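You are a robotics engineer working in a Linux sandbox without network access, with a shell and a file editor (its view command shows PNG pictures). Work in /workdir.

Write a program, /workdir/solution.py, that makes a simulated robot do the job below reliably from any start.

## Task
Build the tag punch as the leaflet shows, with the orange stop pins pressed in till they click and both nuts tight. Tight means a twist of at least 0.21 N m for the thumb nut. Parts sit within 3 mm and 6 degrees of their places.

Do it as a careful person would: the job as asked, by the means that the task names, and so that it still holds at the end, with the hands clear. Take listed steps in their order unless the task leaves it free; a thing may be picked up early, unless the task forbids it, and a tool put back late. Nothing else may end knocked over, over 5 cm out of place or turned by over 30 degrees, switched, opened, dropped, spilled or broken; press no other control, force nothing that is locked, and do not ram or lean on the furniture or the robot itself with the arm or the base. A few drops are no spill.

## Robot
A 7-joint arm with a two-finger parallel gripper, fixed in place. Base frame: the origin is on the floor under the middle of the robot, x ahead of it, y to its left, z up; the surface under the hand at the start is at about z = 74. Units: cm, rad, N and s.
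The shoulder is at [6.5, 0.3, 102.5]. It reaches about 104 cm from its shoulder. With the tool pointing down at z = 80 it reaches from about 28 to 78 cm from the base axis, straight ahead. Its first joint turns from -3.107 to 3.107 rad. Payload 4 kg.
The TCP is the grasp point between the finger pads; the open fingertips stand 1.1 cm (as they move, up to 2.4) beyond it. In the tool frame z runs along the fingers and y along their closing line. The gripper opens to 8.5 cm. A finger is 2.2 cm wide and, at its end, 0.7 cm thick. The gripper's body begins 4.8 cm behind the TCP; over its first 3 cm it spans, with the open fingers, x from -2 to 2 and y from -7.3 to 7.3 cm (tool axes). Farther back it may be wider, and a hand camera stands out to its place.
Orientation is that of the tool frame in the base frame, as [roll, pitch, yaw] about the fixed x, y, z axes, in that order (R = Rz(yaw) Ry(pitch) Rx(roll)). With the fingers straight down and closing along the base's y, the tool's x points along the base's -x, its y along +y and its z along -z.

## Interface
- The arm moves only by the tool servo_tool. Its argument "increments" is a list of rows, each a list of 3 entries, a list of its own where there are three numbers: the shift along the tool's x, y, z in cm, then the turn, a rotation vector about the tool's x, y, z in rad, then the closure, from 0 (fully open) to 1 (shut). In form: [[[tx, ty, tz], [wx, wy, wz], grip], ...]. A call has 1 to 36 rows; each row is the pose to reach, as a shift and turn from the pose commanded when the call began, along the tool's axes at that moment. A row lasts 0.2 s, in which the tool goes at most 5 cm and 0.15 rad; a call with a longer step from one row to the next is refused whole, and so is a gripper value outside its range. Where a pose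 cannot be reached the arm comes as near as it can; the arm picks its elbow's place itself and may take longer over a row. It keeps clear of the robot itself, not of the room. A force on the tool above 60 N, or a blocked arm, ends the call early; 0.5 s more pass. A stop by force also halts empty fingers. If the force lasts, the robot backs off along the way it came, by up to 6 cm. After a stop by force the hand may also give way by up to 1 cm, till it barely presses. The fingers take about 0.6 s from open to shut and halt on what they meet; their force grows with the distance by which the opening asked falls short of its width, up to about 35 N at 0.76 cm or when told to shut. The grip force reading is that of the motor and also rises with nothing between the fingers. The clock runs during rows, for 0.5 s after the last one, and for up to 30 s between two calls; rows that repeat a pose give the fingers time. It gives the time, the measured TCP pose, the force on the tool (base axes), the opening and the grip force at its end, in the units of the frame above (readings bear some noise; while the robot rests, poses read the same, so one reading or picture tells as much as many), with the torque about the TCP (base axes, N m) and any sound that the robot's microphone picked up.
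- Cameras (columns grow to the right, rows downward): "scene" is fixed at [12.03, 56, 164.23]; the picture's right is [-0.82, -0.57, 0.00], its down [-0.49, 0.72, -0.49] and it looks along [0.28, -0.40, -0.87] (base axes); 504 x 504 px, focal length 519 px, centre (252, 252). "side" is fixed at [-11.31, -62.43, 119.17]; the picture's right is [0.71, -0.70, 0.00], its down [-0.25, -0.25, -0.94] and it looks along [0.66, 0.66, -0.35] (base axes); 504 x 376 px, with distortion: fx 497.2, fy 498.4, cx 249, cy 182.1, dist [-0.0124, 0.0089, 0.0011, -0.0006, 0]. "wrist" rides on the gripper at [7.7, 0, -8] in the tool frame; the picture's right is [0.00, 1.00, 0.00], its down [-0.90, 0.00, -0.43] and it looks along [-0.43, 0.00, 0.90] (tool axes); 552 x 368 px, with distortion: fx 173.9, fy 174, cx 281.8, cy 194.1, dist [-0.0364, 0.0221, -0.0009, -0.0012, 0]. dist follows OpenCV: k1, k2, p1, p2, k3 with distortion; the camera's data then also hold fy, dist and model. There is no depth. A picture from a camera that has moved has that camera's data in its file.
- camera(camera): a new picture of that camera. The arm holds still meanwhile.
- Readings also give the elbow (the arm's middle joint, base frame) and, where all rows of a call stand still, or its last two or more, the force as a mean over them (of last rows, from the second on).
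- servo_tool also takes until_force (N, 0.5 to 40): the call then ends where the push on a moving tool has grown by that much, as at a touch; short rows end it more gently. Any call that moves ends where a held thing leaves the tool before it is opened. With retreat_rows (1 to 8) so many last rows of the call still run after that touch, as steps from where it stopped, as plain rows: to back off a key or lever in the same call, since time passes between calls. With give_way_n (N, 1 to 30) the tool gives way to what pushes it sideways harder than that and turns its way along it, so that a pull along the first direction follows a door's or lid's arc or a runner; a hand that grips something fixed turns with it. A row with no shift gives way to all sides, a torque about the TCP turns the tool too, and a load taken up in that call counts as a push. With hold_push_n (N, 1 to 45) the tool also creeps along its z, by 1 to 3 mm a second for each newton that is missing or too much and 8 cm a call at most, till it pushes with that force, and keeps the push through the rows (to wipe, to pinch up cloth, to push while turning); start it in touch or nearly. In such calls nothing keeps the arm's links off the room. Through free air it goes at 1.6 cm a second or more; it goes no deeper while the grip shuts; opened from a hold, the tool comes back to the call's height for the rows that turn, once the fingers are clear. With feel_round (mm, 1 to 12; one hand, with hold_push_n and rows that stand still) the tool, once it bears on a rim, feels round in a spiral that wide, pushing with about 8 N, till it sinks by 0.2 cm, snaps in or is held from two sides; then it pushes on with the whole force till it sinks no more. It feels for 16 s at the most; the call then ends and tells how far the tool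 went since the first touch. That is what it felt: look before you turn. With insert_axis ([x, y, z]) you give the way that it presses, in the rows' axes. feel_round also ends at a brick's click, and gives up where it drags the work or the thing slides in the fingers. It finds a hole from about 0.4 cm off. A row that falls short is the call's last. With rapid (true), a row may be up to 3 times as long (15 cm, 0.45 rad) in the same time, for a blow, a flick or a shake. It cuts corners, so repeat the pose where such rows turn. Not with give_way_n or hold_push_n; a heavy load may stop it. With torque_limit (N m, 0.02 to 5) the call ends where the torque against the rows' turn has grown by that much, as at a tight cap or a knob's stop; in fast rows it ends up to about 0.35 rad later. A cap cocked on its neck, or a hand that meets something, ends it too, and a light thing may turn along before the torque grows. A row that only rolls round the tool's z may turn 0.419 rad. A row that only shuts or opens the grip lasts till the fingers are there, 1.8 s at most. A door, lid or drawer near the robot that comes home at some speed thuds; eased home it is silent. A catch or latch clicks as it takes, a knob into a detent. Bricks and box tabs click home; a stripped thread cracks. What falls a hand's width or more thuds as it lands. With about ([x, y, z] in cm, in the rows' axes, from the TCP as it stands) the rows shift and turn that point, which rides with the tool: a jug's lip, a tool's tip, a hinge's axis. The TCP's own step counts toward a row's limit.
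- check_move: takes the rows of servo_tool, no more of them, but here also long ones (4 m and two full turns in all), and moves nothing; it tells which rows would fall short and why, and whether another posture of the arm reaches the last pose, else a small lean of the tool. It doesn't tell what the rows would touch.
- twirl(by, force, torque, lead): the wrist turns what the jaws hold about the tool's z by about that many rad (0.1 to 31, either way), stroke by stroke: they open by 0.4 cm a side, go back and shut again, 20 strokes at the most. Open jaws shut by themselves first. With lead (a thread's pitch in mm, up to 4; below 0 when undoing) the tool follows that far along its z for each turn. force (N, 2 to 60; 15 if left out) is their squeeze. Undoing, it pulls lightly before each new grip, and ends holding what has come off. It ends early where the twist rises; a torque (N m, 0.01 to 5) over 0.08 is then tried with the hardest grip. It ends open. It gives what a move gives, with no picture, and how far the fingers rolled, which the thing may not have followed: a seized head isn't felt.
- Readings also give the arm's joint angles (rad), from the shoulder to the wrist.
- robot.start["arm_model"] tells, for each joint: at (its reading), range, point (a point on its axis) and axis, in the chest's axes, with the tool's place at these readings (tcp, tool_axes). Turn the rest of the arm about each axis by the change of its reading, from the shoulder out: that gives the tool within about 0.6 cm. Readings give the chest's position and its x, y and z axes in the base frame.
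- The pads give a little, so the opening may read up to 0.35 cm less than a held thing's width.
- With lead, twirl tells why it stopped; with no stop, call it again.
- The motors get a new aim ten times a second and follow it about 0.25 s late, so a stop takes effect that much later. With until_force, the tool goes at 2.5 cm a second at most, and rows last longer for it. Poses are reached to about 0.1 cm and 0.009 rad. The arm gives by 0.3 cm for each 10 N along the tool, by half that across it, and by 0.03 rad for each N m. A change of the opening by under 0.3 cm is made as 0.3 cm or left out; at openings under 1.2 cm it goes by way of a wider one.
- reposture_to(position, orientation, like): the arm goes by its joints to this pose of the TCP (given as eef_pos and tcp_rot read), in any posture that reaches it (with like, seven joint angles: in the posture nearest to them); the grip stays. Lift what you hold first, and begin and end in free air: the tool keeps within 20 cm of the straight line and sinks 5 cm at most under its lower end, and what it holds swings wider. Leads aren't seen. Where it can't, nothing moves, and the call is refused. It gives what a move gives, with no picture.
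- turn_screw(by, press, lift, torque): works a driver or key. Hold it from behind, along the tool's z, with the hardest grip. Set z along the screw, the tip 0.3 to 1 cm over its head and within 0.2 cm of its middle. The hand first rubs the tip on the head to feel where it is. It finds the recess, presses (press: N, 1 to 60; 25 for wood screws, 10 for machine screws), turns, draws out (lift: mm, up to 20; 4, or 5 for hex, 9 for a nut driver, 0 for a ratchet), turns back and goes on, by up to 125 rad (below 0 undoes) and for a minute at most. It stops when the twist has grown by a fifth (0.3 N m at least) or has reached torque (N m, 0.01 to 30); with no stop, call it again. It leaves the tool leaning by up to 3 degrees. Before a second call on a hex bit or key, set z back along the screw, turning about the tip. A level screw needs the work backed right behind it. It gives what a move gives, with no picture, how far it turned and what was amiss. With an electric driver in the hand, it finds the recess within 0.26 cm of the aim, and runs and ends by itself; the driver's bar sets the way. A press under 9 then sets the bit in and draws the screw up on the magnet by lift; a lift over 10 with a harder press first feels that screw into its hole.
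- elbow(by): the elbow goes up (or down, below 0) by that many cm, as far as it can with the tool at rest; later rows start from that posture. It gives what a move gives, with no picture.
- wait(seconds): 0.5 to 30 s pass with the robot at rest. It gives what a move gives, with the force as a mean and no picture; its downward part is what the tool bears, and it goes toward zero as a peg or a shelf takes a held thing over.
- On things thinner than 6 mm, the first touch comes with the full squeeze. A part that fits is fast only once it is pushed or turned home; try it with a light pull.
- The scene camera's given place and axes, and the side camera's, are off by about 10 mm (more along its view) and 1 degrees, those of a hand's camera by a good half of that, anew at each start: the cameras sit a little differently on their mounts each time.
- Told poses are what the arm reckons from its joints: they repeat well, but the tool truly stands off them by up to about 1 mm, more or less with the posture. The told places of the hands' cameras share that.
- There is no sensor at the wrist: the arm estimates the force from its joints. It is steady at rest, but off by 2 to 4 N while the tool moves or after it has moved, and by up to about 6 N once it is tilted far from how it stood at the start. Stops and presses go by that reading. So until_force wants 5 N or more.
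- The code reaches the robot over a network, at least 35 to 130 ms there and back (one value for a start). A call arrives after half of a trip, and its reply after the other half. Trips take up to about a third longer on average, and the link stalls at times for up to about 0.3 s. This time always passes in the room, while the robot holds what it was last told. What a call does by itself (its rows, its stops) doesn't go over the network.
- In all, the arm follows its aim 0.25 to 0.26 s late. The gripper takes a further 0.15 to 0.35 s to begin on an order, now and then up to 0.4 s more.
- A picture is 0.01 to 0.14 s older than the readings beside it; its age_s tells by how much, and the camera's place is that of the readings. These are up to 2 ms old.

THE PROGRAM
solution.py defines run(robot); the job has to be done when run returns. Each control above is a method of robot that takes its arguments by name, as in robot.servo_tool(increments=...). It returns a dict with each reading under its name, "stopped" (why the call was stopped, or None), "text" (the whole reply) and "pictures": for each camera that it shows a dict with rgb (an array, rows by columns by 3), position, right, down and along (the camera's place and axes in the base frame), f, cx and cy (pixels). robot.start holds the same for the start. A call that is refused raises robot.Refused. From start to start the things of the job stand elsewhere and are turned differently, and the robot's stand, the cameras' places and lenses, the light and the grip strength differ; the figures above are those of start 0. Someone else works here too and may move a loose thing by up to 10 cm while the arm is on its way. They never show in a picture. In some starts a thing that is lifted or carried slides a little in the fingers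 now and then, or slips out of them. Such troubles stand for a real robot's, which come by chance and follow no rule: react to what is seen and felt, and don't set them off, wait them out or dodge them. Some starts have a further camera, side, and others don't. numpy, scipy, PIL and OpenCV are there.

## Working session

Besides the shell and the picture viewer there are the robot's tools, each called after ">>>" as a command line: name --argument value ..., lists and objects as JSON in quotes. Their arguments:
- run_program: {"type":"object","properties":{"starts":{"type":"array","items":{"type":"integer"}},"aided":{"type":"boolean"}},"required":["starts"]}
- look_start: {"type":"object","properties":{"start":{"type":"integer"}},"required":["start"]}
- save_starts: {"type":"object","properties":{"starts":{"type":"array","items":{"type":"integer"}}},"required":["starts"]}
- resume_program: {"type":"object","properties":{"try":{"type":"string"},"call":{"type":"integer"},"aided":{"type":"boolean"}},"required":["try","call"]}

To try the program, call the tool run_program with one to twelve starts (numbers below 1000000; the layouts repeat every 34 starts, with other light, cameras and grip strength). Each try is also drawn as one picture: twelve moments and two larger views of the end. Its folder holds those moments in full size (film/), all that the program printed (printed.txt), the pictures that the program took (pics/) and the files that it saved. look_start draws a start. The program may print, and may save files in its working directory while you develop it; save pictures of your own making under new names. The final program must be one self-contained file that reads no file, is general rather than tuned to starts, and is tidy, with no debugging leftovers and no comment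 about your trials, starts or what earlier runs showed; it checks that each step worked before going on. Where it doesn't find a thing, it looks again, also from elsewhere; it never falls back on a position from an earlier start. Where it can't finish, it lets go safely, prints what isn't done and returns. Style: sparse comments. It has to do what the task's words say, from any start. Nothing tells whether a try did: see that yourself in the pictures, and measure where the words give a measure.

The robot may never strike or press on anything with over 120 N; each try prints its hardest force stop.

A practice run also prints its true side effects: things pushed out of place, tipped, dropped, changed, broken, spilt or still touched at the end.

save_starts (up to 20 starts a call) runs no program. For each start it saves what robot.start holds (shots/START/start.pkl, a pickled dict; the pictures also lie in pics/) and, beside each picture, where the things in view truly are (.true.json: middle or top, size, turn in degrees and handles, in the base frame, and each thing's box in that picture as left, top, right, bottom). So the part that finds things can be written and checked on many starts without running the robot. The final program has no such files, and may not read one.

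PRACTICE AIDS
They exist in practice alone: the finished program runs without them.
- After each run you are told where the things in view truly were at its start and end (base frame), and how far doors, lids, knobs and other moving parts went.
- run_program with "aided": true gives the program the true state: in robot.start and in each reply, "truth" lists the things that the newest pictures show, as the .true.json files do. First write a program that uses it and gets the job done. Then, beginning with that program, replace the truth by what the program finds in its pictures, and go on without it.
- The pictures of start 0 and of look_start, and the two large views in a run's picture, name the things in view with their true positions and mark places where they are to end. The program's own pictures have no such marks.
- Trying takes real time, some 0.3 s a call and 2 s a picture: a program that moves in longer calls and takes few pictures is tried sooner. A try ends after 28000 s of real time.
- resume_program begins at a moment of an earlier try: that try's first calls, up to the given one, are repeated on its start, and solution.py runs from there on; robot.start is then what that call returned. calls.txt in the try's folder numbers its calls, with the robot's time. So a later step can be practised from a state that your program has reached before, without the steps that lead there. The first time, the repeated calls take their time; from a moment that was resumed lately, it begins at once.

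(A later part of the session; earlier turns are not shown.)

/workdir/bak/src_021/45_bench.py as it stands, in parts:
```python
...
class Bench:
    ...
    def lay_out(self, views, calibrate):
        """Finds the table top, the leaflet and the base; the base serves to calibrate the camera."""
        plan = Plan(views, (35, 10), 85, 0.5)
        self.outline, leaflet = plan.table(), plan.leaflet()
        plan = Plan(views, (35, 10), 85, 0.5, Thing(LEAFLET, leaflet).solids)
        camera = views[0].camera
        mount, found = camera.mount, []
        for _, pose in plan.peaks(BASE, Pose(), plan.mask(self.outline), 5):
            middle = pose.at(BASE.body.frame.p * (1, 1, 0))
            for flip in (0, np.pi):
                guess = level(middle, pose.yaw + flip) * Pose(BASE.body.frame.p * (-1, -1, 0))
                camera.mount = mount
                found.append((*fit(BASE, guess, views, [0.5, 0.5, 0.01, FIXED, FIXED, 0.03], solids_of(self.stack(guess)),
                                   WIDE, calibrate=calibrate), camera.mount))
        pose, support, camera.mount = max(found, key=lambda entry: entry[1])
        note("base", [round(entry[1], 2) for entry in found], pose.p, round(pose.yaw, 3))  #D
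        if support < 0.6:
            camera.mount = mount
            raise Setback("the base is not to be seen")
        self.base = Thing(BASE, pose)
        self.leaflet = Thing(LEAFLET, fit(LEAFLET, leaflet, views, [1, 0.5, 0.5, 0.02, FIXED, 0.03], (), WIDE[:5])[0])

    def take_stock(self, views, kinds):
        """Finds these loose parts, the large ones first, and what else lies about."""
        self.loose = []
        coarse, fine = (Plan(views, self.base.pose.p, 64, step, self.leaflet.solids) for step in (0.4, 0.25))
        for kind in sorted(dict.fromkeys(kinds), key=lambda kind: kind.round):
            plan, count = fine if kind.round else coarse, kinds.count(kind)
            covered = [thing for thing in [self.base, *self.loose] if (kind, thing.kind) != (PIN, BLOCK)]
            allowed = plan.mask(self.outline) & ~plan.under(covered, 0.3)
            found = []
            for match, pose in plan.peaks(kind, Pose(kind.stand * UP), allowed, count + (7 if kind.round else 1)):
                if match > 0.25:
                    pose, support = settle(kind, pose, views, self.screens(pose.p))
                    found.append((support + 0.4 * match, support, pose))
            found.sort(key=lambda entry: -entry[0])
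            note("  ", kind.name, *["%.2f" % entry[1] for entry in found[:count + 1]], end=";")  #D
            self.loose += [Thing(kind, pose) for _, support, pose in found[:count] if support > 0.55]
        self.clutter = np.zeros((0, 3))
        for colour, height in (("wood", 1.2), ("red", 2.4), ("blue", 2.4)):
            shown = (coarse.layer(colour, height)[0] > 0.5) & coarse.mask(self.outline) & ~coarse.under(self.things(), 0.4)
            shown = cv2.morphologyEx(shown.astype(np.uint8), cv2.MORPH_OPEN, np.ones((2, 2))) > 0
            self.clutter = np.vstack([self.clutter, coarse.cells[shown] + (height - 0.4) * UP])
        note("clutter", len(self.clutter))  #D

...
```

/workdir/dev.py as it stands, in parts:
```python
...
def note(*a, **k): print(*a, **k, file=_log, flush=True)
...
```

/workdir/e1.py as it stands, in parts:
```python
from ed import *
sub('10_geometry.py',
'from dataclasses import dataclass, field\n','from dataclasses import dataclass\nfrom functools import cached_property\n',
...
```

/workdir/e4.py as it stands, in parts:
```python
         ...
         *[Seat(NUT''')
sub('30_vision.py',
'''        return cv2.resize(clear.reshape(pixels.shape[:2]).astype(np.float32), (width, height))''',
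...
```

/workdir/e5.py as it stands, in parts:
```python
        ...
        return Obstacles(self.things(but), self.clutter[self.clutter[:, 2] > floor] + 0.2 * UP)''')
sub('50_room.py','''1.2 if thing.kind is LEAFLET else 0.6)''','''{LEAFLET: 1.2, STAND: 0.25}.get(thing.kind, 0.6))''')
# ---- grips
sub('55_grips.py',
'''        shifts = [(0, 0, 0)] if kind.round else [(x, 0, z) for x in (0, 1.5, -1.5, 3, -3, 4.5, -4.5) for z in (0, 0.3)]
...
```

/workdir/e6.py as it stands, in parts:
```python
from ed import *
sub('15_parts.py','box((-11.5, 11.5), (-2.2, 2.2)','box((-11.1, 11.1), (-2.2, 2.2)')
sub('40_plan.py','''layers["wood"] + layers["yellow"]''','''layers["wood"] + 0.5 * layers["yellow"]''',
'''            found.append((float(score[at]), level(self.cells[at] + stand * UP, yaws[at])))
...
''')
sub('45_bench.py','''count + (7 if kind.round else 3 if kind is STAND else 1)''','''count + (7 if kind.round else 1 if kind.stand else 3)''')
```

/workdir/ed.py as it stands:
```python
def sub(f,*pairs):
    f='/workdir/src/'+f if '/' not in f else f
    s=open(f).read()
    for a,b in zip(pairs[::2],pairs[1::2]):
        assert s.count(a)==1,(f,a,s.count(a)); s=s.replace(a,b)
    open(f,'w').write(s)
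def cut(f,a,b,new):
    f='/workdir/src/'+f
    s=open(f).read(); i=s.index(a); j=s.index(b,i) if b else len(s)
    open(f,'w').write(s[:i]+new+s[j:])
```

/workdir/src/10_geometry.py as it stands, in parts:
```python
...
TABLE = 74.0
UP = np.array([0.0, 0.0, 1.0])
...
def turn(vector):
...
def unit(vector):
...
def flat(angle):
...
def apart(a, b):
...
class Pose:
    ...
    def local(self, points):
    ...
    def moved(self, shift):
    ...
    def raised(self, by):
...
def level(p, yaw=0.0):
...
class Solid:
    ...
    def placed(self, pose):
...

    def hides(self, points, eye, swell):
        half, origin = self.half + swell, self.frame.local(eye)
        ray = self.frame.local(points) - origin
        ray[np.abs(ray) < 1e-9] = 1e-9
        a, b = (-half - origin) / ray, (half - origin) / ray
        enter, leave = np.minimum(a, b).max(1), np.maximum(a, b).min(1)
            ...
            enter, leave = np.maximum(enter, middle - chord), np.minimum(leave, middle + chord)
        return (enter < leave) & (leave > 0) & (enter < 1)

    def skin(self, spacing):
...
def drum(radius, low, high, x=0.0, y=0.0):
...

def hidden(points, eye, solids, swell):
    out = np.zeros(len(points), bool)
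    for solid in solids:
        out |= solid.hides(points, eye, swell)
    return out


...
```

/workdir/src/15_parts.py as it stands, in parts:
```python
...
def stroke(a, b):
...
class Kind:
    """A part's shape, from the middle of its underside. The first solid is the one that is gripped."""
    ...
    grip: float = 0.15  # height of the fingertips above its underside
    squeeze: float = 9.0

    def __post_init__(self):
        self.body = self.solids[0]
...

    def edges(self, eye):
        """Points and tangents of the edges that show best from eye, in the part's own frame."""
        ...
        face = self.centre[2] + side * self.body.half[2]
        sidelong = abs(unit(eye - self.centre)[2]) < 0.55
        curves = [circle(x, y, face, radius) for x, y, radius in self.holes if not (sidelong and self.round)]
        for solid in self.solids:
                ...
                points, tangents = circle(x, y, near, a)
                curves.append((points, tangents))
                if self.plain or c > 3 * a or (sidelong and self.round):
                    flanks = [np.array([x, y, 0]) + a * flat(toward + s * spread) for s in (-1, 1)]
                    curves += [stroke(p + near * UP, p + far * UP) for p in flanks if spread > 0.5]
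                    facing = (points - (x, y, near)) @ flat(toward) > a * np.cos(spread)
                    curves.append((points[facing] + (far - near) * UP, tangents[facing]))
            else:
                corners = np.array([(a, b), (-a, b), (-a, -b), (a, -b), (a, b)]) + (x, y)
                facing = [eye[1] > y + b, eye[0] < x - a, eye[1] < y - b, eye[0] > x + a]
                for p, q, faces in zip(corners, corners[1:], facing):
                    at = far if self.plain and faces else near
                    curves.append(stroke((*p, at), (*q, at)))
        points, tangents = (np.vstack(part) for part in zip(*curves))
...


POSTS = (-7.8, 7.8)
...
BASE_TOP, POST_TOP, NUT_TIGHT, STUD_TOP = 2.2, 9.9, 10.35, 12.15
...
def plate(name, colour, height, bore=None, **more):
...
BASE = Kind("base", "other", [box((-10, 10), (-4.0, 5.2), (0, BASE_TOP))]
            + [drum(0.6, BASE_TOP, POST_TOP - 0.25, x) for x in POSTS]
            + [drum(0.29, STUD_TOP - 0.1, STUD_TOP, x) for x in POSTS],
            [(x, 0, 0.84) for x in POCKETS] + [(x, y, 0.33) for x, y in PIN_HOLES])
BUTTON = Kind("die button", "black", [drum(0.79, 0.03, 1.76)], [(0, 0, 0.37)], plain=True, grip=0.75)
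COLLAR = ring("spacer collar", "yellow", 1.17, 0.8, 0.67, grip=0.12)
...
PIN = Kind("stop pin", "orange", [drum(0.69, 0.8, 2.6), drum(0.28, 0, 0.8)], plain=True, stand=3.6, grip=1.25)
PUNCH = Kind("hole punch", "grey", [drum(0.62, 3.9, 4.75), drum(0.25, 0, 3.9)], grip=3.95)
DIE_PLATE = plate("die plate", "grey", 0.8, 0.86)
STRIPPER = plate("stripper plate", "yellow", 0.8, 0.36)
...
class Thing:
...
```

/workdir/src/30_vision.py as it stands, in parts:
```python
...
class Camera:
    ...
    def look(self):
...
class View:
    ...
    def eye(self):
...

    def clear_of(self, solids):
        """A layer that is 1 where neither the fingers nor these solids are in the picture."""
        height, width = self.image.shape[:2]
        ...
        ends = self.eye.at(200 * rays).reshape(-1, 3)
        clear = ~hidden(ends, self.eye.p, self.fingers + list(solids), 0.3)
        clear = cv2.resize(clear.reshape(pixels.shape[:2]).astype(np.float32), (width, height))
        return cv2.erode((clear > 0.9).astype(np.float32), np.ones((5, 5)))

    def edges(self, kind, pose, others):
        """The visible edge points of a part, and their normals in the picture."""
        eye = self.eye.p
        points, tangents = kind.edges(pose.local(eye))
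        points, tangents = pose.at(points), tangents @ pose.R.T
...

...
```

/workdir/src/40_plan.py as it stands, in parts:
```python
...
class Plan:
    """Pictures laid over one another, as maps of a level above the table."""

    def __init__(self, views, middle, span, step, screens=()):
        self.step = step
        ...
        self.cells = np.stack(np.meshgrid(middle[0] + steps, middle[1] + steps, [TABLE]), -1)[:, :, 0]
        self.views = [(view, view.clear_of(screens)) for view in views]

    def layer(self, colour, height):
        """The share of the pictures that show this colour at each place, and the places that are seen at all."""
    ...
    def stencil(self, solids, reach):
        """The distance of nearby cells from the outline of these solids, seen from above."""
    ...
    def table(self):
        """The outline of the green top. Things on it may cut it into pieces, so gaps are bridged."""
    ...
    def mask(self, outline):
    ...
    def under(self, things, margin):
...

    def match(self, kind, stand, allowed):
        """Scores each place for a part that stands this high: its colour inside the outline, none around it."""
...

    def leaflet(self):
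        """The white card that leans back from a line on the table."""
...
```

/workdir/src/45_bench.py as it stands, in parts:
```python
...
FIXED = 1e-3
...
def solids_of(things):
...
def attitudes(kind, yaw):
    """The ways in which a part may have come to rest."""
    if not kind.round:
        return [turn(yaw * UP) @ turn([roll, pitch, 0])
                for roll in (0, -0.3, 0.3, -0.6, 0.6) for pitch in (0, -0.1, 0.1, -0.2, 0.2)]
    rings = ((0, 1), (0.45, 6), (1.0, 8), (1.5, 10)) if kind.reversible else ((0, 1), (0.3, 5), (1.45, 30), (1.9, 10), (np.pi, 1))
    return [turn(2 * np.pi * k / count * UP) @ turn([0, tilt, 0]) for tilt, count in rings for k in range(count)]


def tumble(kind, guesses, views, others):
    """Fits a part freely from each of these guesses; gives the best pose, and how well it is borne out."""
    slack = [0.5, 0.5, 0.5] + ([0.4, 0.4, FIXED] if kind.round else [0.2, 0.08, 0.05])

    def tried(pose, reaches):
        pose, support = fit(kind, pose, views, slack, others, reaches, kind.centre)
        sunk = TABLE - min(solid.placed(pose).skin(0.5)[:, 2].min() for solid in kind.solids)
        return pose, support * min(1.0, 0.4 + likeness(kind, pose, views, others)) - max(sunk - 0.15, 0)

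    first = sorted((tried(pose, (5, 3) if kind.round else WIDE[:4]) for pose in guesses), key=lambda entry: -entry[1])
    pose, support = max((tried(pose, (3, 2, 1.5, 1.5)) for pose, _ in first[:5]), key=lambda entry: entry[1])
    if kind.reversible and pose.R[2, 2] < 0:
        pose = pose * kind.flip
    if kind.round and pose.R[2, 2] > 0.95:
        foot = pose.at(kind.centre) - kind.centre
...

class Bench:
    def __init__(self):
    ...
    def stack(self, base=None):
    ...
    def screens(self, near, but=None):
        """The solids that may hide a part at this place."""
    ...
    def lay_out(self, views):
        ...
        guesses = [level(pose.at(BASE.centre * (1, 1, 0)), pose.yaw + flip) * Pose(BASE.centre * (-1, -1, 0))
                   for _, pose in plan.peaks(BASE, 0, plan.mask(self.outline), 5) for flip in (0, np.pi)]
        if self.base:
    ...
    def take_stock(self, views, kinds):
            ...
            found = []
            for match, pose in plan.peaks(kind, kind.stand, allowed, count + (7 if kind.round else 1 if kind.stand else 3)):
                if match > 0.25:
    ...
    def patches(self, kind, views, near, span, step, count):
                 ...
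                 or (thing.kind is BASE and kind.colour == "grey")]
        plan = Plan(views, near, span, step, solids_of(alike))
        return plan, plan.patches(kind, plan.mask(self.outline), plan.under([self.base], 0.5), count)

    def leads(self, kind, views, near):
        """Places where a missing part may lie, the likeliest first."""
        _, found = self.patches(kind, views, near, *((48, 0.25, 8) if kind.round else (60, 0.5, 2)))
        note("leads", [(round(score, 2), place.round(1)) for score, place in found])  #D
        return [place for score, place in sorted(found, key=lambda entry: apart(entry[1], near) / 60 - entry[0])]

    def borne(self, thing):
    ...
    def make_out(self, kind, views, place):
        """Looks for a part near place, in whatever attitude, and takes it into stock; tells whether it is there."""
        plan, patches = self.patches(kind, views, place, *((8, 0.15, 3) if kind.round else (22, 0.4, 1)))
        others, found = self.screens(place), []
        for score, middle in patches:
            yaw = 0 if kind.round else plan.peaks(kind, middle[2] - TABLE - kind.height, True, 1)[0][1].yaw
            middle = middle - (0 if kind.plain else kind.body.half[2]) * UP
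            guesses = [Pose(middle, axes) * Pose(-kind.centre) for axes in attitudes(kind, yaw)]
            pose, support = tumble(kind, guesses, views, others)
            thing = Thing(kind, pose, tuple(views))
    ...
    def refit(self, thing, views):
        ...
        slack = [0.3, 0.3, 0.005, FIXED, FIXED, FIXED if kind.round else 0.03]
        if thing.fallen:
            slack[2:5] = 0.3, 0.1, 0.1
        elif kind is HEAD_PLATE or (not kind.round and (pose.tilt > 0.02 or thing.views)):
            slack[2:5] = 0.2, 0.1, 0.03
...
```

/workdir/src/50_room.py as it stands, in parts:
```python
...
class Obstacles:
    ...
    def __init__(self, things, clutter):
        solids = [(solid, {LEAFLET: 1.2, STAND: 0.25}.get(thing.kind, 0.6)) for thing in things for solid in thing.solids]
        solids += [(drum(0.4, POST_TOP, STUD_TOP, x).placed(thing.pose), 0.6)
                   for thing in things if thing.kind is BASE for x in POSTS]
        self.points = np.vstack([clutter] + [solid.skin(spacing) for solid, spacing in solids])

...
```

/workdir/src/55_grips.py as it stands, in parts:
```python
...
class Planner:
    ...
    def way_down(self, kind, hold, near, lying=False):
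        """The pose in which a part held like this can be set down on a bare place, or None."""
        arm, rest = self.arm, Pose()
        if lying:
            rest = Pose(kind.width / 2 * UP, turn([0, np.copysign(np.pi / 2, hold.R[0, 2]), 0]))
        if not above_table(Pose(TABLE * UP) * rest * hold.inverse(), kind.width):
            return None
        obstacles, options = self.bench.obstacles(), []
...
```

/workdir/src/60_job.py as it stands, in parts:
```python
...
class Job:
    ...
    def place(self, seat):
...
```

View /workdir/v/o.png

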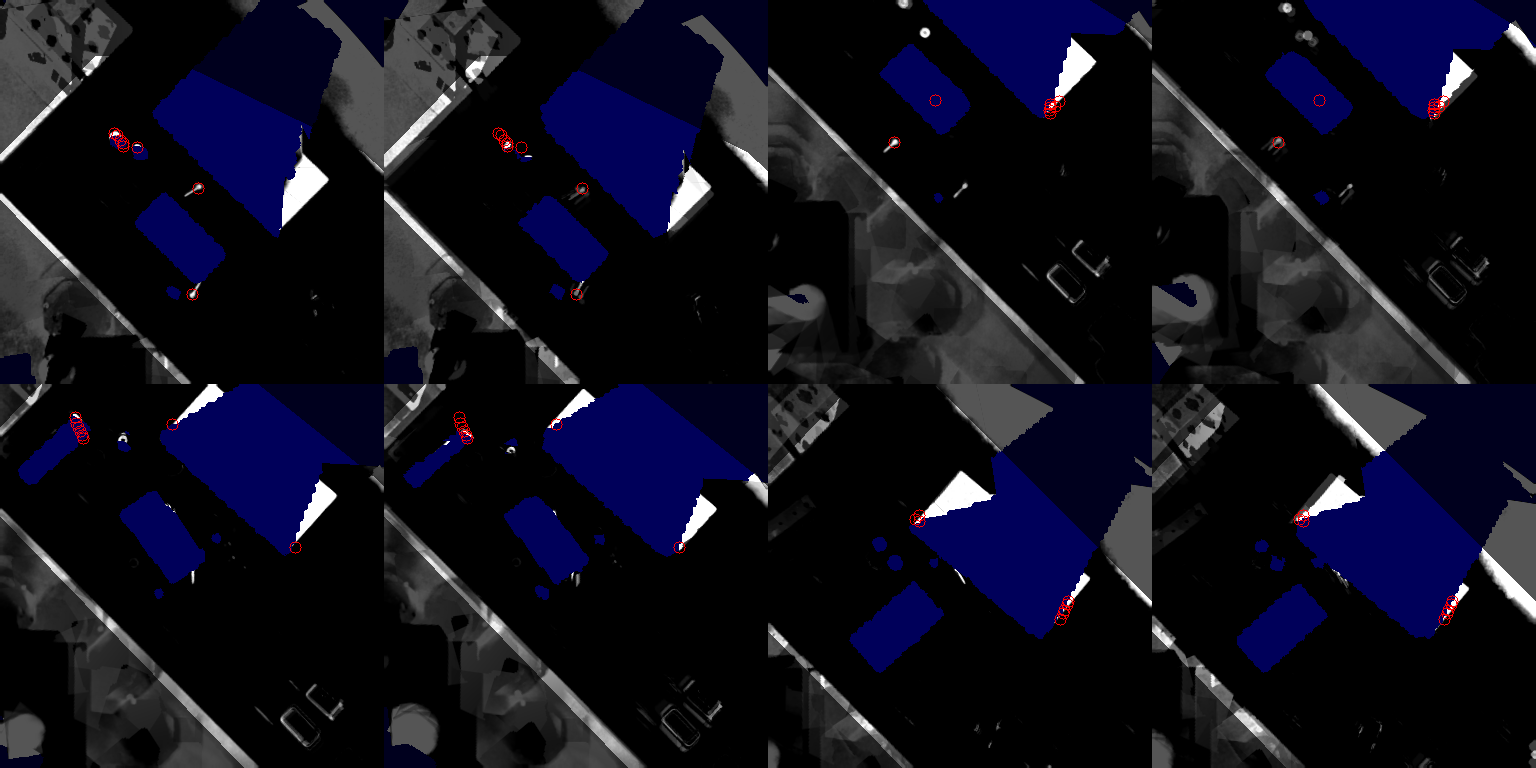

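```bash
cd /workdir; cat > e7.py <<'E'
from ed import *
sub('15_parts.py',
'''                curves.append((points, tangents))
                if self.plain or c > 3 * a or (sidelong and self.round):
                    flanks = [np.array([x, y, 0]) + a * flat(toward + s * spread) for s in (-1, 1)]
                    curves += [stroke(p + near * UP, p + far * UP) for p in flanks if spread > 0.5]
                    facing = (points - (x, y, near)) @ flat(toward) > a * np.cos(spread)
                    curves.append((points[facing] + (far - near) * UP, tangents[facing]))
''','''                facing = (points - (x, y, near)) @ flat(toward) > a * np.cos(spread)
                rim = facing != (side * (eye[2] - near) > 0) if sidelong else slice(None)
                curves.append((points[rim], tangents[rim]))
                if self.plain or c > 3 * a or sidelong:
                    flanks = [np.array([x, y, 0]) + a * flat(toward + s * spread) for s in (-1, 1)]
                    curves += [stroke(p + near * UP, p + far * UP) for p in flanks if spread > 0.5]
                    curves.append((points[facing] + (far - near) * UP, tangents[facing]))
''',
'''        sidelong = abs(unit(eye - self.centre)[2]) < 0.55
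''','''        sidelong = self.round and abs(unit(eye - self.centre)[2]) < 0.55
''','''if not (sidelong and self.round)]''','''if not sidelong]''')
cut('40_plan.py','    def match(','    def leaflet(',
'''    def match(self, kind, rest):
        """Scores each place for a part that lies like rest, at its best yaw: its colour inside the outline, none around."""
        lying = rest.tilt > 1
        colour, seen = self.layer(kind.colour, rest.at(kind.centre)[2] + (0 if kind.plain or lying else kind.body.half[2]))
        colour += 0.5 * (1 - seen)
        best, yaws = np.full(colour.shape, -1.0), np.zeros(colour.shape)
        for yaw in np.arange(0, 2 * np.pi, 0.13) if lying else [0.0] if kind.round else np.arange(0, np.pi, 0.065):
            solids = [solid.placed(level((0, 0, 0), yaw) * rest) for solid in kind.solids]
            gap = self.stencil(solids, kind.body.half[0] + kind.body.half[1] + (3 if kind.round else 1))
            inside, around = gap < 0, (gap > 0.25) & (gap < 1.1)
            score = cv2.filter2D(colour, -1, (inside / inside.sum() - around / around.sum()).astype(np.float32))
            yaws[score > best] = yaw
            best = np.maximum(best, score)
        return best, yaws

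    def peaks(self, kind, rest, allowed, count):
        """The best matching poses among the allowed places, with their scores."""
        score, yaws = self.match(kind, rest)
        score, found = np.where(allowed, score, -1), []
        for _ in range(count):
            at = np.unravel_index(np.argmax(score), score.shape)
            pose = level(self.cells[at], yaws[at]) * rest
            found.append((float(score[at]), pose))
            score[self.under([Thing(kind, pose)], kind.width / 2 + 0.5)] = -1
        return found

    def patches(self, kind, low, high, count):
        """Where patches of a part's colour and size are, the clearest first. The masks say where to look."""
        rests = [Pose(z * UP) for z in np.arange(0, 13.6, 0.5 if kind.round else 1.0)]
        if kind is PUNCH:
            rests = [Pose(z * UP) for z in np.arange(-3, 7.6, 0.5)]
            rests += [Pose((-2.4, 0, z + 0.25), turn([0, 1.47, 0])) for z in (0, 0.6, 1.2, 2.2, 4.4, 7.8)]
        found = []
        for rest in rests:
            allowed = low if rest.at(kind.centre)[2] < 6.3 else high
            if allowed.any():
                found += self.peaks(kind, rest, allowed, count)
        kept = []
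        for score, pose in sorted(found, key=lambda entry: -entry[0] - 0.15 * entry[1].tilt):
            if score > 0.12 and all(apart(pose.at(kind.centre), other.at(kind.centre)) > 0.6 * kind.width for _, other in kept):
                kept.append((score, pose))
        return kept[:count]

''')
sub('45_bench.py',
'''plan.peaks(BASE, 0, plan''','''plan.peaks(BASE, Pose(), plan''',
'''plan.peaks(kind, kind.stand, allowed,''','''plan.peaks(kind, Pose(kind.stand * UP), allowed,''',
'''        return plan, plan.patches(kind, plan.mask(self.outline), plan.under([self.base], 0.5), count)
''','''        x, y, _ = np.moveaxis(level(self.leaflet.pose.p, self.leaflet.pose.yaw).local(plan.cells), -1, 0)
        easel = (np.abs(x) < 22.5) & (y > 0)
        return plan.patches(kind, plan.mask(self.outline) & ~easel, plan.under([self.base], 0.5), count)
''',
'''        _, found = self.patches(kind, views, near, *((48, 0.25, 8) if kind.round else (60, 0.5, 2)))
''','''        patches = self.patches(kind, views, near, *((48, 0.25, 8) if kind.round else (60, 0.5, 2)))
        found = [(score, pose.at(kind.centre)) for score, pose in patches]
''',
'''        plan, patches = self.patches(kind, views, place, *((8, 0.15, 3) if kind.round else (22, 0.4, 1)))
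        others, found = self.screens(place), []
        for score, middle in patches:
            yaw = 0 if kind.round else plan.peaks(kind, middle[2] - TABLE - kind.height, True, 1)[0][1].yaw
            middle = middle - (0 if kind.plain else kind.body.half[2]) * UP
            guesses = [Pose(middle, axes) * Pose(-kind.centre) for axes in attitudes(kind, yaw)]
''','''        others, found = self.screens(place), []
        for score, patch in self.patches(kind, views, place, *((8, 0.15, 3) if kind.round else (22, 0.4, 1))):
            middle = patch.at(kind.centre)
            guesses = [Pose(middle, axes) * Pose(-kind.centre) for axes in attitudes(kind, patch.yaw)]
            guesses = [patch] if patch.tilt > 1 else guesses
''',
'''((0, 1), (0.3, 5), (1.45, 30), (1.9, 10), (np.pi, 1))''','''((0, 1), (0.3, 5), (1.45, 16), (1.9, 8), (np.pi, 1))''')
E
python3 e7.py; python3 t43.py 41 44 25 11 45 43 56| cut -c1-260
```

```text
41 {'name': 'hole punch', 'centre': [27.9, 61.5, 74.5], 'size': [1.3, 1.3, 4.8], 'yaw': 7.0, 'tilt': 84, 'foot_top_z': [73.6, 75.4]}
leads [(0.61, array([29.6, 62.4, 74.7])), (0.81, array([10.6, 73.5, 76.3])), (0.59, array([27.9, 35.6, 74.7])), (0.74, array([10.6, 72.8, 76.8])), (0.5, array([60.6, 61.3, 79.1])), (0.5, array([ 8.8, 75.9, 74.7])), (0.5, array([10.1, 74.5, 75.9])), (0.49, arra
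      fit 0.46825396825396826 like 0.8293288350105286
   made out 0.76 [29.4 62.4 74.7] -> 0.28 [29.66 62.38 74.97] [0.87 0.44 0.24] True
      fit 0.31007751937984496 like 0.7323179244995117
   made out 0.29 [35.9 63.1 76.9] -> 0.30 [35.83 62.95 77.05] [ 0.66 -0.7   0.29] False
      fit 0.32916666666666666 like 0.7726434469223022
   made out 0.28 [29.6 69.6 76.9] -> 0.31 [29.57 69.29 77.04] [-0.68  0.66  0.31] False
44 {'name': 'hole punch', 'centre': [44.1, 27.8, 74.5], 'size': [1.3, 1.3, 4.8], 'yaw': 98.0, 'tilt': 84, 'foot_top_z': [73.5, 75.5]}
leads [(0.68, array([27.9, 40.2, 74.7])), (0.61, array([30.1, 77.2, 75.3])), (0.59, array([29.8, 73.7, 75.9])), (0.51, array([35.8, 67.3, 74.7])), (0.48, array([45.2, 29.1, 74.7])), (0.47, array([77.6,  7.3, 75.9])), (0.46, array([70.1,  1.7, 75.3])), (0.39, a
      fit 0.40625 like 0.6796615719795227
   made out 0.55 [45.3 29.1 74.7] -> 0.39 [45.36 29.3  75.03] [0.7  0.68 0.2 ] True
      fit 0.075 like 0.8606503009796143
   made out 0.50 [36.1 21.7 79.1] -> 0.10 [36.21 21.59 79.12] [0.12 0.99 0.1 ] False
      fit 0.13043478260869565 like 0.5977820754051208
   made out 0.56 [36.1 22.7 79.8] -> 0.14 [35.3  22.08 78.62] [-0.32  0.95 -0.  ] False
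25 {'name': 'hole punch', 'centre': [47.4, 39.0, 74.5], 'size': [1.3, 1.3, 4.8], 'yaw': 49.0, 'tilt': 84, 'foot_top_z': [73.5, 75.5]}
leads [(0.56, array([81.4,  3.8, 75.9])), (0.53, array([17.9, 78.2, 75.3])), (0.51, array([46.8, 83.6, 79.1])), (0.5, array([18.8, 77.1, 75.9])), (0.5, array([83.8,  6.5, 75.3])), (0.48, array([19.3, 75. , 76.9])), (0.48, array([42.4, 77.8, 79.1])), (0.47, arr
      fit 0.49528301886792453 like 0.0738186240196228
   made out 0.33 [47.5 41.5 74.7] -> 0.23 [47.44 41.73 74.98] [-0.04  1.    0.06] True
      fit 0.1366120218579235 like 0.2777612805366516
   made out 0.30 [39.4 35.  79.1] -> 0.09 [39.6  35.21 79.92] [-0.04  1.   -0.05] False
      fit 0.24050632911392406 like 0.0923730656504631
   made out 0.29 [42.1 37.6 75.3] -> 0.12 [41.86 38.22 74.55] [-0.77 -0.49 -0.41] True
11 {'name': 'hole punch', 'centre': [55.6, 45.3, 74.5], 'size': [1.3, 1.3, 4.8], 'yaw': 90.0, 'tilt': 84, 'foot_top_z': [73.6, 75.5]}
leads [(0.51, array([54.7, 46.7, 74.7])), (0.45, array([33.2,  7. , 74.7])), (0.43, array([103.3,  38.1,  74.7])), (0.42, array([21.4, 19.7, 74.7])), (0.41, array([22.2, 17.9, 75.3])), (0.41, array([23.2, 18.1, 76.9])), (0.4, array([21. , 23. , 79.1])), (0.4, 
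      fit 0.5675675675675675 like 0.8618589639663696
   made out 0.48 [54.3 46.6 74.7] -> 0.44 [54.62 46.87 74.84] [-0.51  0.84  0.2 ] True
      fit 0.1724137931034483 like 0.0
   made out 0.41 [45.7 48.3 75.3] -> 0.07 [46.23 48.94 74.94] [-0.94  0.22 -0.25] True
      fit 0.291866028708134 like 1.0
   made out 0.36 [49.4 48.6 79.1] -> 0.28 [48.93 48.31 78.33] [ 0.97  0.2  -0.11] False
45 {'name': 'hole punch', 'centre': [26.6, 38.9, 74.5], 'size': [1.3, 1.3, 4.8], 'yaw': 139.0, 'tilt': 84, 'foot_top_z': [73.3, 75.7]}
leads [(0.67, array([27.7, 40.2, 74.7])), (0.51, array([35.8, 67.4, 74.7])), (0.5, array([30.3, 74.2, 75.9])), (0.47, array([45.5, 29.2, 74.7])), (0.45, array([68.6,  3.3, 75.3])), (0.42, array([66. ,  6.3, 74.7])), (0.41, array([ 3.1, 88. , 74.7])), (0.39, ar
      fit 0.43478260869565216 like 0.8084601163864136
   made out 0.79 [27.8 40.2 74.7] -> 0.34 [28.05 40.09 75.04] [0.76 0.6  0.25] True
      fit 0.15315315315315314 like 0.6330465078353882
   made out 0.30 [34.8 44.8 79.1] -> 0.16 [34.8  44.9  78.98] [ 0.82 -0.57 -0.03] False
      fit 0.11790393013100436 like 0.9789763689041138
   made out 0.27 [35.4 46.7 76.9] -> 0.09 [35.39 46.6  77.1 ] [ 0.99 -0.12  0.08] True
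43 {'name': 'hole punch', 'centre': [28.8, 37.1, 74.5], 'size': [1.3, 1.3, 4.8], 'yaw': 134.0, 'tilt': 84, 'foot_top_z': [73.4, 75.6]}
leads [(0.63, array([29.7, 62.5, 74.7])), (0.6, array([27.8, 35.5, 74.7])), (0.59, array([67.2,  4.3, 75.9])), (0.55, array([11. , 73.4, 76.9])), (0.49, array([60.5, 61.1, 79.1])), (0.49, array([ 9.2, 75.6, 74.7])), (0.48, array([10.5, 74.1, 75.9])), (0.47, ar
      fit 0.6085271317829457 like 0.8516599535942078
   made out 0.66 [27.6 35.3 74.7] -> 0.06 [27.93 35.43 74.8 ] [-0.45 -0.85  0.29] True
      fit 0.3073770491803279 like 0.5799830555915833
   made out 0.31 [27.8 36.1 76.9] -> 0.29 [28.08 36.02 76.28] [-0.33 -0.94  0.08] True
      fit 0.13 like 0.042484160512685776
   made out 0.31 [22.1 36.  75.9] -> -0.26 [22.67 36.2  76.4 ] [-0.77 -0.16  0.62] True
56 {'name': 'hole punch', 'centre': [41.8, 49.4, 79.4], 'size': [1.3, 1.3, 4.8], 'yaw': 148.0, 'tilt': 15, 'foot_top_z': [76.8, 81.9]}
leads [(0.59, array([81.2,  4.1, 75.9])), (0.54, array([83.7,  6.4, 75.3])), (0.53, array([43.9, 86.5, 79.1])), (0.5, array([40. , 80.1, 79.1])), (0.47, array([ 6. , 79.9, 79.1])), (0.43, array([ 4.1, 83.3, 76.9])), (0.42, array([60. , 46.2, 79.1])), (0.42, ar
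      fit 0.24770642201834864 like 0.4003988802433014
   made out 0.33 [42.3 53.3 82.5] -> 0.20 [42.28 53.5  82.61] [0.97 0.17 0.19] True
      fit 0.1683673469387755 like 0.15155929327011108
   made out 0.29 [38.7 53.2 82.5] -> 0.09 [38.86 53.21 82.46] [ 0.2   0.98 -0.04] True
      fit 0.3581081081081081 like 0.08921826630830765
   made out 0.27 [35.  51.  76.9] -> 0.17 [34.78 50.81 76.7 ] [-0.62 -0.65  0.44] True
```

View /workdir/v/o.png

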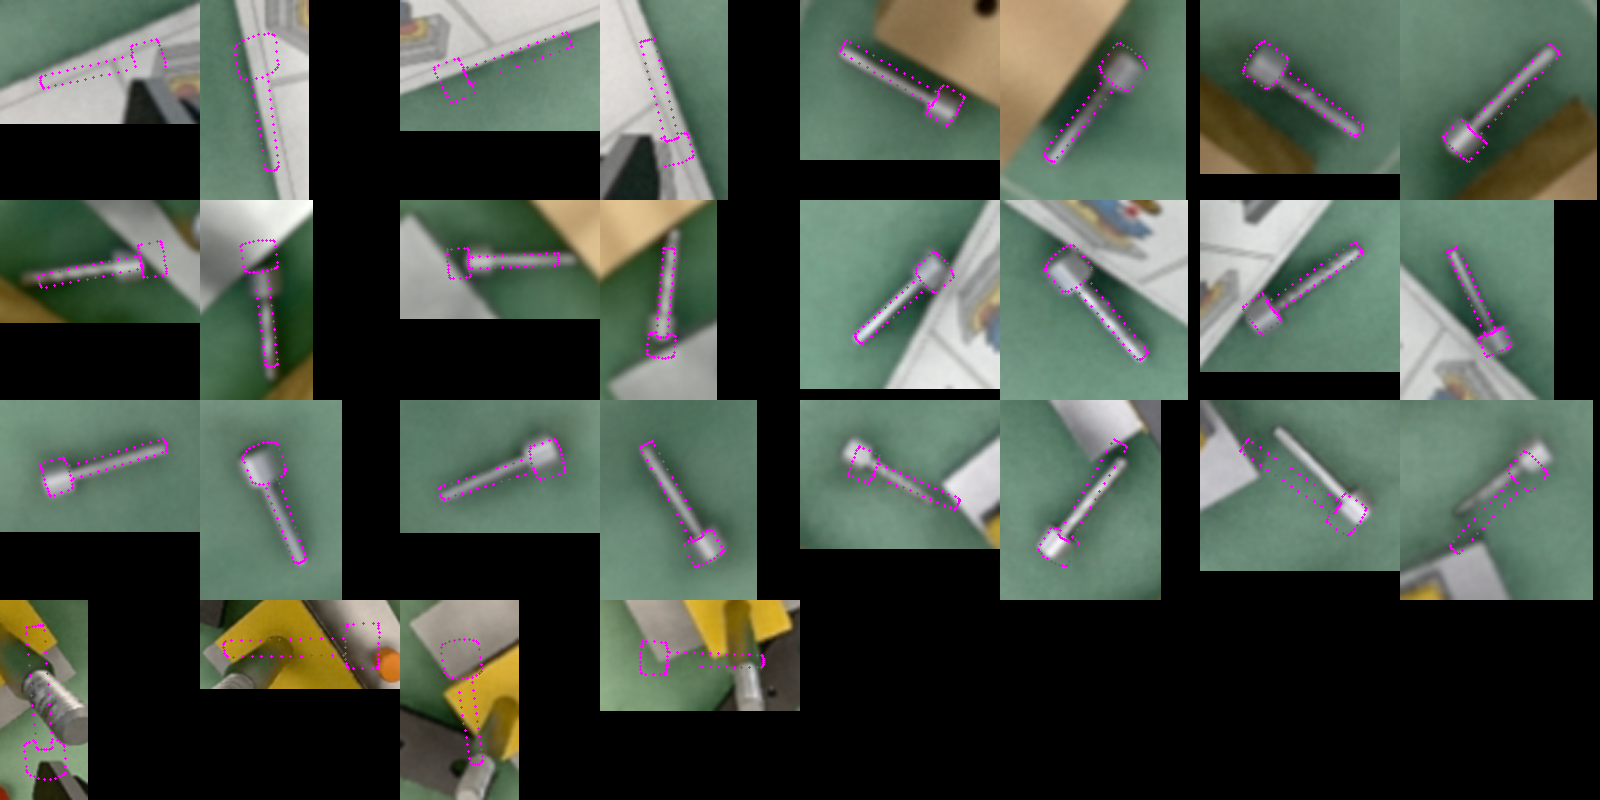

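```bash
cd /workdir; cat > e8.py <<'E'
from ed import *
sub('10_geometry.py',
'''    def hides(self, points, eye, swell):
''','''    def entry(self, points, eye, swell):
        """How much of the way from eye to each point lies before the solid."""
''',
'''        return (enter < leave) & (leave > 0) & (enter < 1)
''','''        return np.where((enter < leave) & (leave > 0), enter, 1.0)
''',
'''def hidden(points, eye, solids, swell):
    out = np.zeros(len(points), bool)
    for solid in solids:
        out |= solid.hides(points, eye, swell)
    return out
''','''def free_way(points, eye, solids, swell):
    way = np.ones(len(points))
    for solid in solids:
        way = np.minimum(way, solid.entry(points, eye, swell))
    return way


def hidden(points, eye, solids, swell):
    return free_way(points, eye, solids, swell) < 1
''')
sub('15_parts.py',
'''DIE_PLATE = plate(''','''# On its side the polished punch mirrors the table, so that only its upper part shows.
GLINT = Kind("hole punch", "grey", [drum(0.46, 3.9, 4.75), drum(0.18, 0, 3.9)])
DIE_PLATE = plate(''',
'''BUTTON = Kind(''','''STUDS = [drum(0.4, POST_TOP - 0.25, STUD_TOP, x) for x in POSTS]
BUTTON = Kind(''',
'''    def edges(self, eye):''','''    def lying(self, yaw=0.0):
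        """The pose of a round part on its side, its middle over the origin. A punch leans on its tip."""
        return level(self.width / 2 * UP, yaw) * Pose(R=turn([0, np.pi / 2 - self.slope, 0])) * Pose(-self.centre)

    def edges(self, eye):''',
'''    squeeze: float = 9.0
''','''    squeeze: float = 9.0
    slope: float = 0.0
''','''drum(0.25, 0, 3.9)], grip=3.95)''','''drum(0.25, 0, 3.9)], grip=3.95, slope=0.097)''')
sub('30_vision.py',
'''    def clear_of(self, solids):
        """A layer that is 1 where neither the fingers nor these solids are in the picture."""''',
'''    def clear_of(self, solids, covers=()):
        """A layer that is 1 where neither the fingers nor these solids show; the covers may hide them."""''',
'''        clear = ~hidden(ends, self.eye.p, self.fingers + list(solids), 0.3)
''','''        clear = free_way(ends, self.eye.p, self.fingers + list(solids), 0.3) >= free_way(ends, self.eye.p, covers, 0)
''',
'''        eye = self.eye.p
        points, tangents = kind.edges(''','''        if kind is PUNCH and pose.tilt > 1:
            kind, pose = GLINT, pose.raised(0.16)
        eye = self.eye.p
        points, tangents = kind.edges(''')
sub('40_plan.py',
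'''step, screens=()):''','''step, screens=(), covers=()):''','''view.clear_of(screens))''','''view.clear_of(screens, covers))''',
'''[Pose((-2.4, 0, z + 0.25), turn([0, 1.47, 0])) for z in (0, 0.6, 1.2, 2.2, 4.4, 7.8)]''',
'''[kind.lying().moved((1.9, 0, z)) for z in (0, 0.6, 1.2, 2.2, 4.4, 7.8)]''')
sub('50_room.py','''        solids += [(drum(0.4, POST_TOP, STUD_TOP, x).placed(thing.pose), 0.6)
                   for thing in things if thing.kind is BASE for x in POSTS]
''','''        solids += [(stud.placed(thing.pose), 0.6) for thing in things if thing.kind is BASE for stud in STUDS]
''')
cut('45_bench.py','    if kind.round and pose.R[2, 2] > 0.95:','class Bench:',
'''    if not kind.round:
        return pose, support
    # Where it fits nearly as well, the part is taken to stand upright, or to lie on the bare table.
    x, y, z = middle = pose.at(kind.centre)
    axis = pose.R[:, 2]
    if axis[2] > 0.95:
        on_table = z - kind.centre[2] < TABLE + 0.25
        plain = Pose((x, y, TABLE) if on_table else middle - kind.centre)
        slack = [0.3, 0.3, FIXED if on_table else 0.2, FIXED, FIXED, FIXED]
    elif abs(axis[2]) < 0.35 and z < TABLE + kind.width / 2 + 0.4:
        plain = kind.lying(np.arctan2(axis[1], axis[0])).moved((x, y, TABLE))
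        slack = [FIXED, 0.3, 0.3, 0.1, FIXED, FIXED]
    else:
        return pose, support
    plain, plain_support = tried(plain, (3, 2, 1.5, 1.5))
    return (plain, max(support, plain_support)) if plain_support > support - 0.08 or axis[2] > 0.998 else (pose, support)


''')
sub('45_bench.py',
'''        plan = Plan(views, near, span, step, solids_of(alike))
''','''        studs = [stud.placed(self.base.pose) for stud in STUDS if kind.colour == "grey"]
        covers = solids_of(thing for thing in self.stack() if thing.kind.colour != kind.colour)
        plan = Plan(views, near, span, step, solids_of(alike) + studs, covers)
''',
'''((48, 0.25, 8) if kind.round''','''((48, 0.25, 20) if kind.round''',
'''        note("leads", [(round(score, 2), place.round(1)) for score, place in found])  #D
        return [place for score, place in sorted(found, key=lambda entry: apart(entry[1], near) / 60 - entry[0])]
''','''        found.sort(key=lambda entry: apart(entry[1], near) / 80 - entry[0])
        note("leads", *["%.2f%s" % (score, place.round(1)) for score, place in found[:6]])  #D
        return [place for _, place in found]
''',
'''            guesses = [patch] if patch.tilt > 1 else guesses
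''','''            if patch.tilt > 1:
                guesses = [patch * Pose(shift * UP) for shift in (0, -0.5, 0.5, -1, 1)]
''',
'''        if thing.fallen:
            slack[2:5] = 0.3, 0.1, 0.1
''','''        if thing.fallen:
            slack[2] = 0.3
''')
sub('55_grips.py','''        arm, rest = self.arm, Pose()
        if lying:
            rest = Pose(kind.width / 2 * UP, turn([0, np.copysign(np.pi / 2, hold.R[0, 2]), 0]))
''','''        arm, rest = self.arm, Pose()
        if lying:
            rest = kind.lying() * level((0, 0, 0), np.pi * (hold.R[0, 2] < 0))
            rest = level((0, 0, 0), np.pi * (hold.R[0, 2] < 0)) * rest
''')
E
python3 e8.py; grep -n "hides" src/*; python3 t43.py 41 44 25 11 45 43 | cut -c1-200
```

```text
41 {'name': 'hole punch', 'centre': [27.9, 61.5, 74.5], 'size': [1.3, 1.3, 4.8], 'yaw': 7.0, 'tilt': 84, 'foot_top_z': [73.6, 75.4]}
leads 0.60[29.5 62.4 74.6] 0.81[10.6 73.5 76.3] 0.74[10.6 72.8 76.8] 0.42[27.9 53.7 75.8] 0.61[27.9 35.6 74.6] 0.44[16.  70.  76.8]
      fit 0.4523809523809524 like 0.8888523578643799
   made out 0.76 [29.6 62.5 74.6] -> 0.47 [29.51 62.6  74.62] [0.85 0.52 0.1 ] True
      fit 0.2289156626506024 like 0.46907514333724976
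   made out 0.37 [23.7 57.4 82.4] -> 0.22 [24.42 56.81 82.27] [-0.7   0.71  0.1 ] False
      fit 0.25 like 0.5265935659408569
   made out 0.31 [24.6 56.5 79. ] -> 0.23 [24.93 55.78 79.09] [ 0.61 -0.79 -0.08] False
44 {'name': 'hole punch', 'centre': [44.1, 27.8, 74.5], 'size': [1.3, 1.3, 4.8], 'yaw': 98.0, 'tilt': 84, 'foot_top_z': [73.5, 75.5]}
leads 0.48[45.2 29.1 74.6] 0.68[27.9 40.2 74.6] 0.33[28.2 26.3 75.2] 0.34[26.1 28.2 74.6] 0.38[36.9 49.5 74.6] 0.43[36.1 59.2 75.8]
      fit 0.42276422764227645 like 0.5956506729125977
   made out 0.55 [45.3 29.1 74.6] -> 0.42 [45.5  29.25 74.63] [0.71 0.69 0.1 ] True
      fit 0.11764705882352941 like 0.7031531929969788
   made out 0.51 [36.1 21.7 79. ] -> 0.10 [36.3  22.37 80.02] [-0.12  0.98  0.13] False
      fit 0.15702479338842976 like 0.598659336566925
   made out 0.56 [36.1 22.7 79.8] -> 0.15 [35.74 22.35 79.17] [ 0.97  0.12 -0.19] False
25 {'name': 'hole punch', 'centre': [47.4, 39.0, 74.5], 'size': [1.3, 1.3, 4.8], 'yaw': 49.0, 'tilt': 84, 'foot_top_z': [73.5, 75.5]}
leads 0.47[47.7 41.1 74.6] 0.65[20.4 73.2 77.3] 0.46[42.4 77.8 79. ] 0.45[31.1 74.  75.2] 0.52[46.8 83.6 79. ] 0.56[81.5  3.8 75.8]
      fit 0.6341463414634146 like 0.5383259057998657
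   made out 0.32 [47.5 41.4 74.6] -> 0.60 [47.49 40.85 74.62] [-0.01  1.    0.1 ] True
      fit 0.3656716417910448 like 1.0
   made out 0.30 [39.4 35.  79. ] -> 0.35 [38.87 34.31 78.49] [-0.05  0.91  0.42] False
      fit 0.19298245614035087 like 0.6381776928901672
   made out 0.28 [42.1 37.4 74.6] -> 0.20 [43.35 38.66 77.94] [-0.7  -0.44  0.56] True
11 {'name': 'hole punch', 'centre': [55.6, 45.3, 74.5], 'size': [1.3, 1.3, 4.8], 'yaw': 90.0, 'tilt': 84, 'foot_top_z': [73.6, 75.5]}
leads 0.51[54.7 46.7 74.6] 0.39[45.2 60.3 79. ] 0.38[46.  60.  75.8] 0.42[39.  31.7 82.4] 0.37[44.5 59.6 76.8] 0.34[41.6 38.4 82.4]
      fit 0.5748987854251012 like 0.8186183571815491
   made out 0.49 [54.3 46.6 74.6] -> 0.57 [54.6  46.91 74.63] [-0.49  0.87  0.1 ] True
      fit 0.1657754010695187 like 0.04244043678045273
   made out 0.41 [45.7 48.3 75.2] -> 0.07 [47.7  48.58 76.43] [-0.82  0.19  0.55] True
      fit 0.2471264367816092 like 1.0
   made out 0.36 [49.6 48.6 79. ] -> 0.30 [48.97 48.33 78.39] [ 0.97  0.22 -0.09] False
45 {'name': 'hole punch', 'centre': [26.6, 38.9, 74.5], 'size': [1.3, 1.3, 4.8], 'yaw': 139.0, 'tilt': 84, 'foot_top_z': [73.3, 75.7]}
leads 0.68[27.7 40.2 74.6] 0.48[45.5 29.2 74.6] 0.36[36.9 49.6 74.6] 0.44[36.1 59.  75.8] 0.52[35.8 67.4 74.6] 0.50[30.2 74.2 75.8]
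      fit 0.468 like 0.9217845797538757
   made out 0.79 [27.8 40.3 74.6] -> 0.51 [27.9  40.26 74.63] [0.74 0.66 0.1 ] True
      fit 0.14345991561181434 like 0.5630965232849121
   made out 0.30 [32.6 47.1 79. ] -> 0.13 [33.28 46.47 78.53] [-0.64  0.76  0.14] False
      fit 0.09210526315789473 like 0.836615800857544
   made out 0.27 [35.3 46.7 76.8] -> 0.11 [34.83 46.56 77.26] [ 0.97 -0.1   0.22] False
43 {'name': 'hole punch', 'centre': [28.8, 37.1, 74.5], 'size': [1.3, 1.3, 4.8], 'yaw': 134.0, 'tilt': 84, 'foot_top_z': [73.4, 75.6]}
leads 0.61[27.8 35.5 74.6] 0.44[27.8 37.1 82.4] 0.41[30.5 41.6 76.8] 0.62[29.7 62.5 74.6] 0.42[30.1 51.7 75.8] 0.43[31.8  8.5 74.6]
      fit 0.5282258064516129 like 0.9229975938796997
   made out 0.66 [27.6 35.3 74.6] -> 0.53 [27.85 35.5  74.63] [-0.48 -0.87  0.1 ] True
      fit 0.21153846153846154 like 0.395527720451355
   made out 0.37 [29.5 46.7 82.4] -> 0.18 [29.26 47.93 81.97] [-0.26  0.95 -0.19] True
      fit 0.2549019607843137 like 0.6400260925292969
   made out 0.36 [29.3 40.7 79. ] -> 0.25 [29.36 40.04 77.99] [ 0.43  0.9  -0.06] False
```

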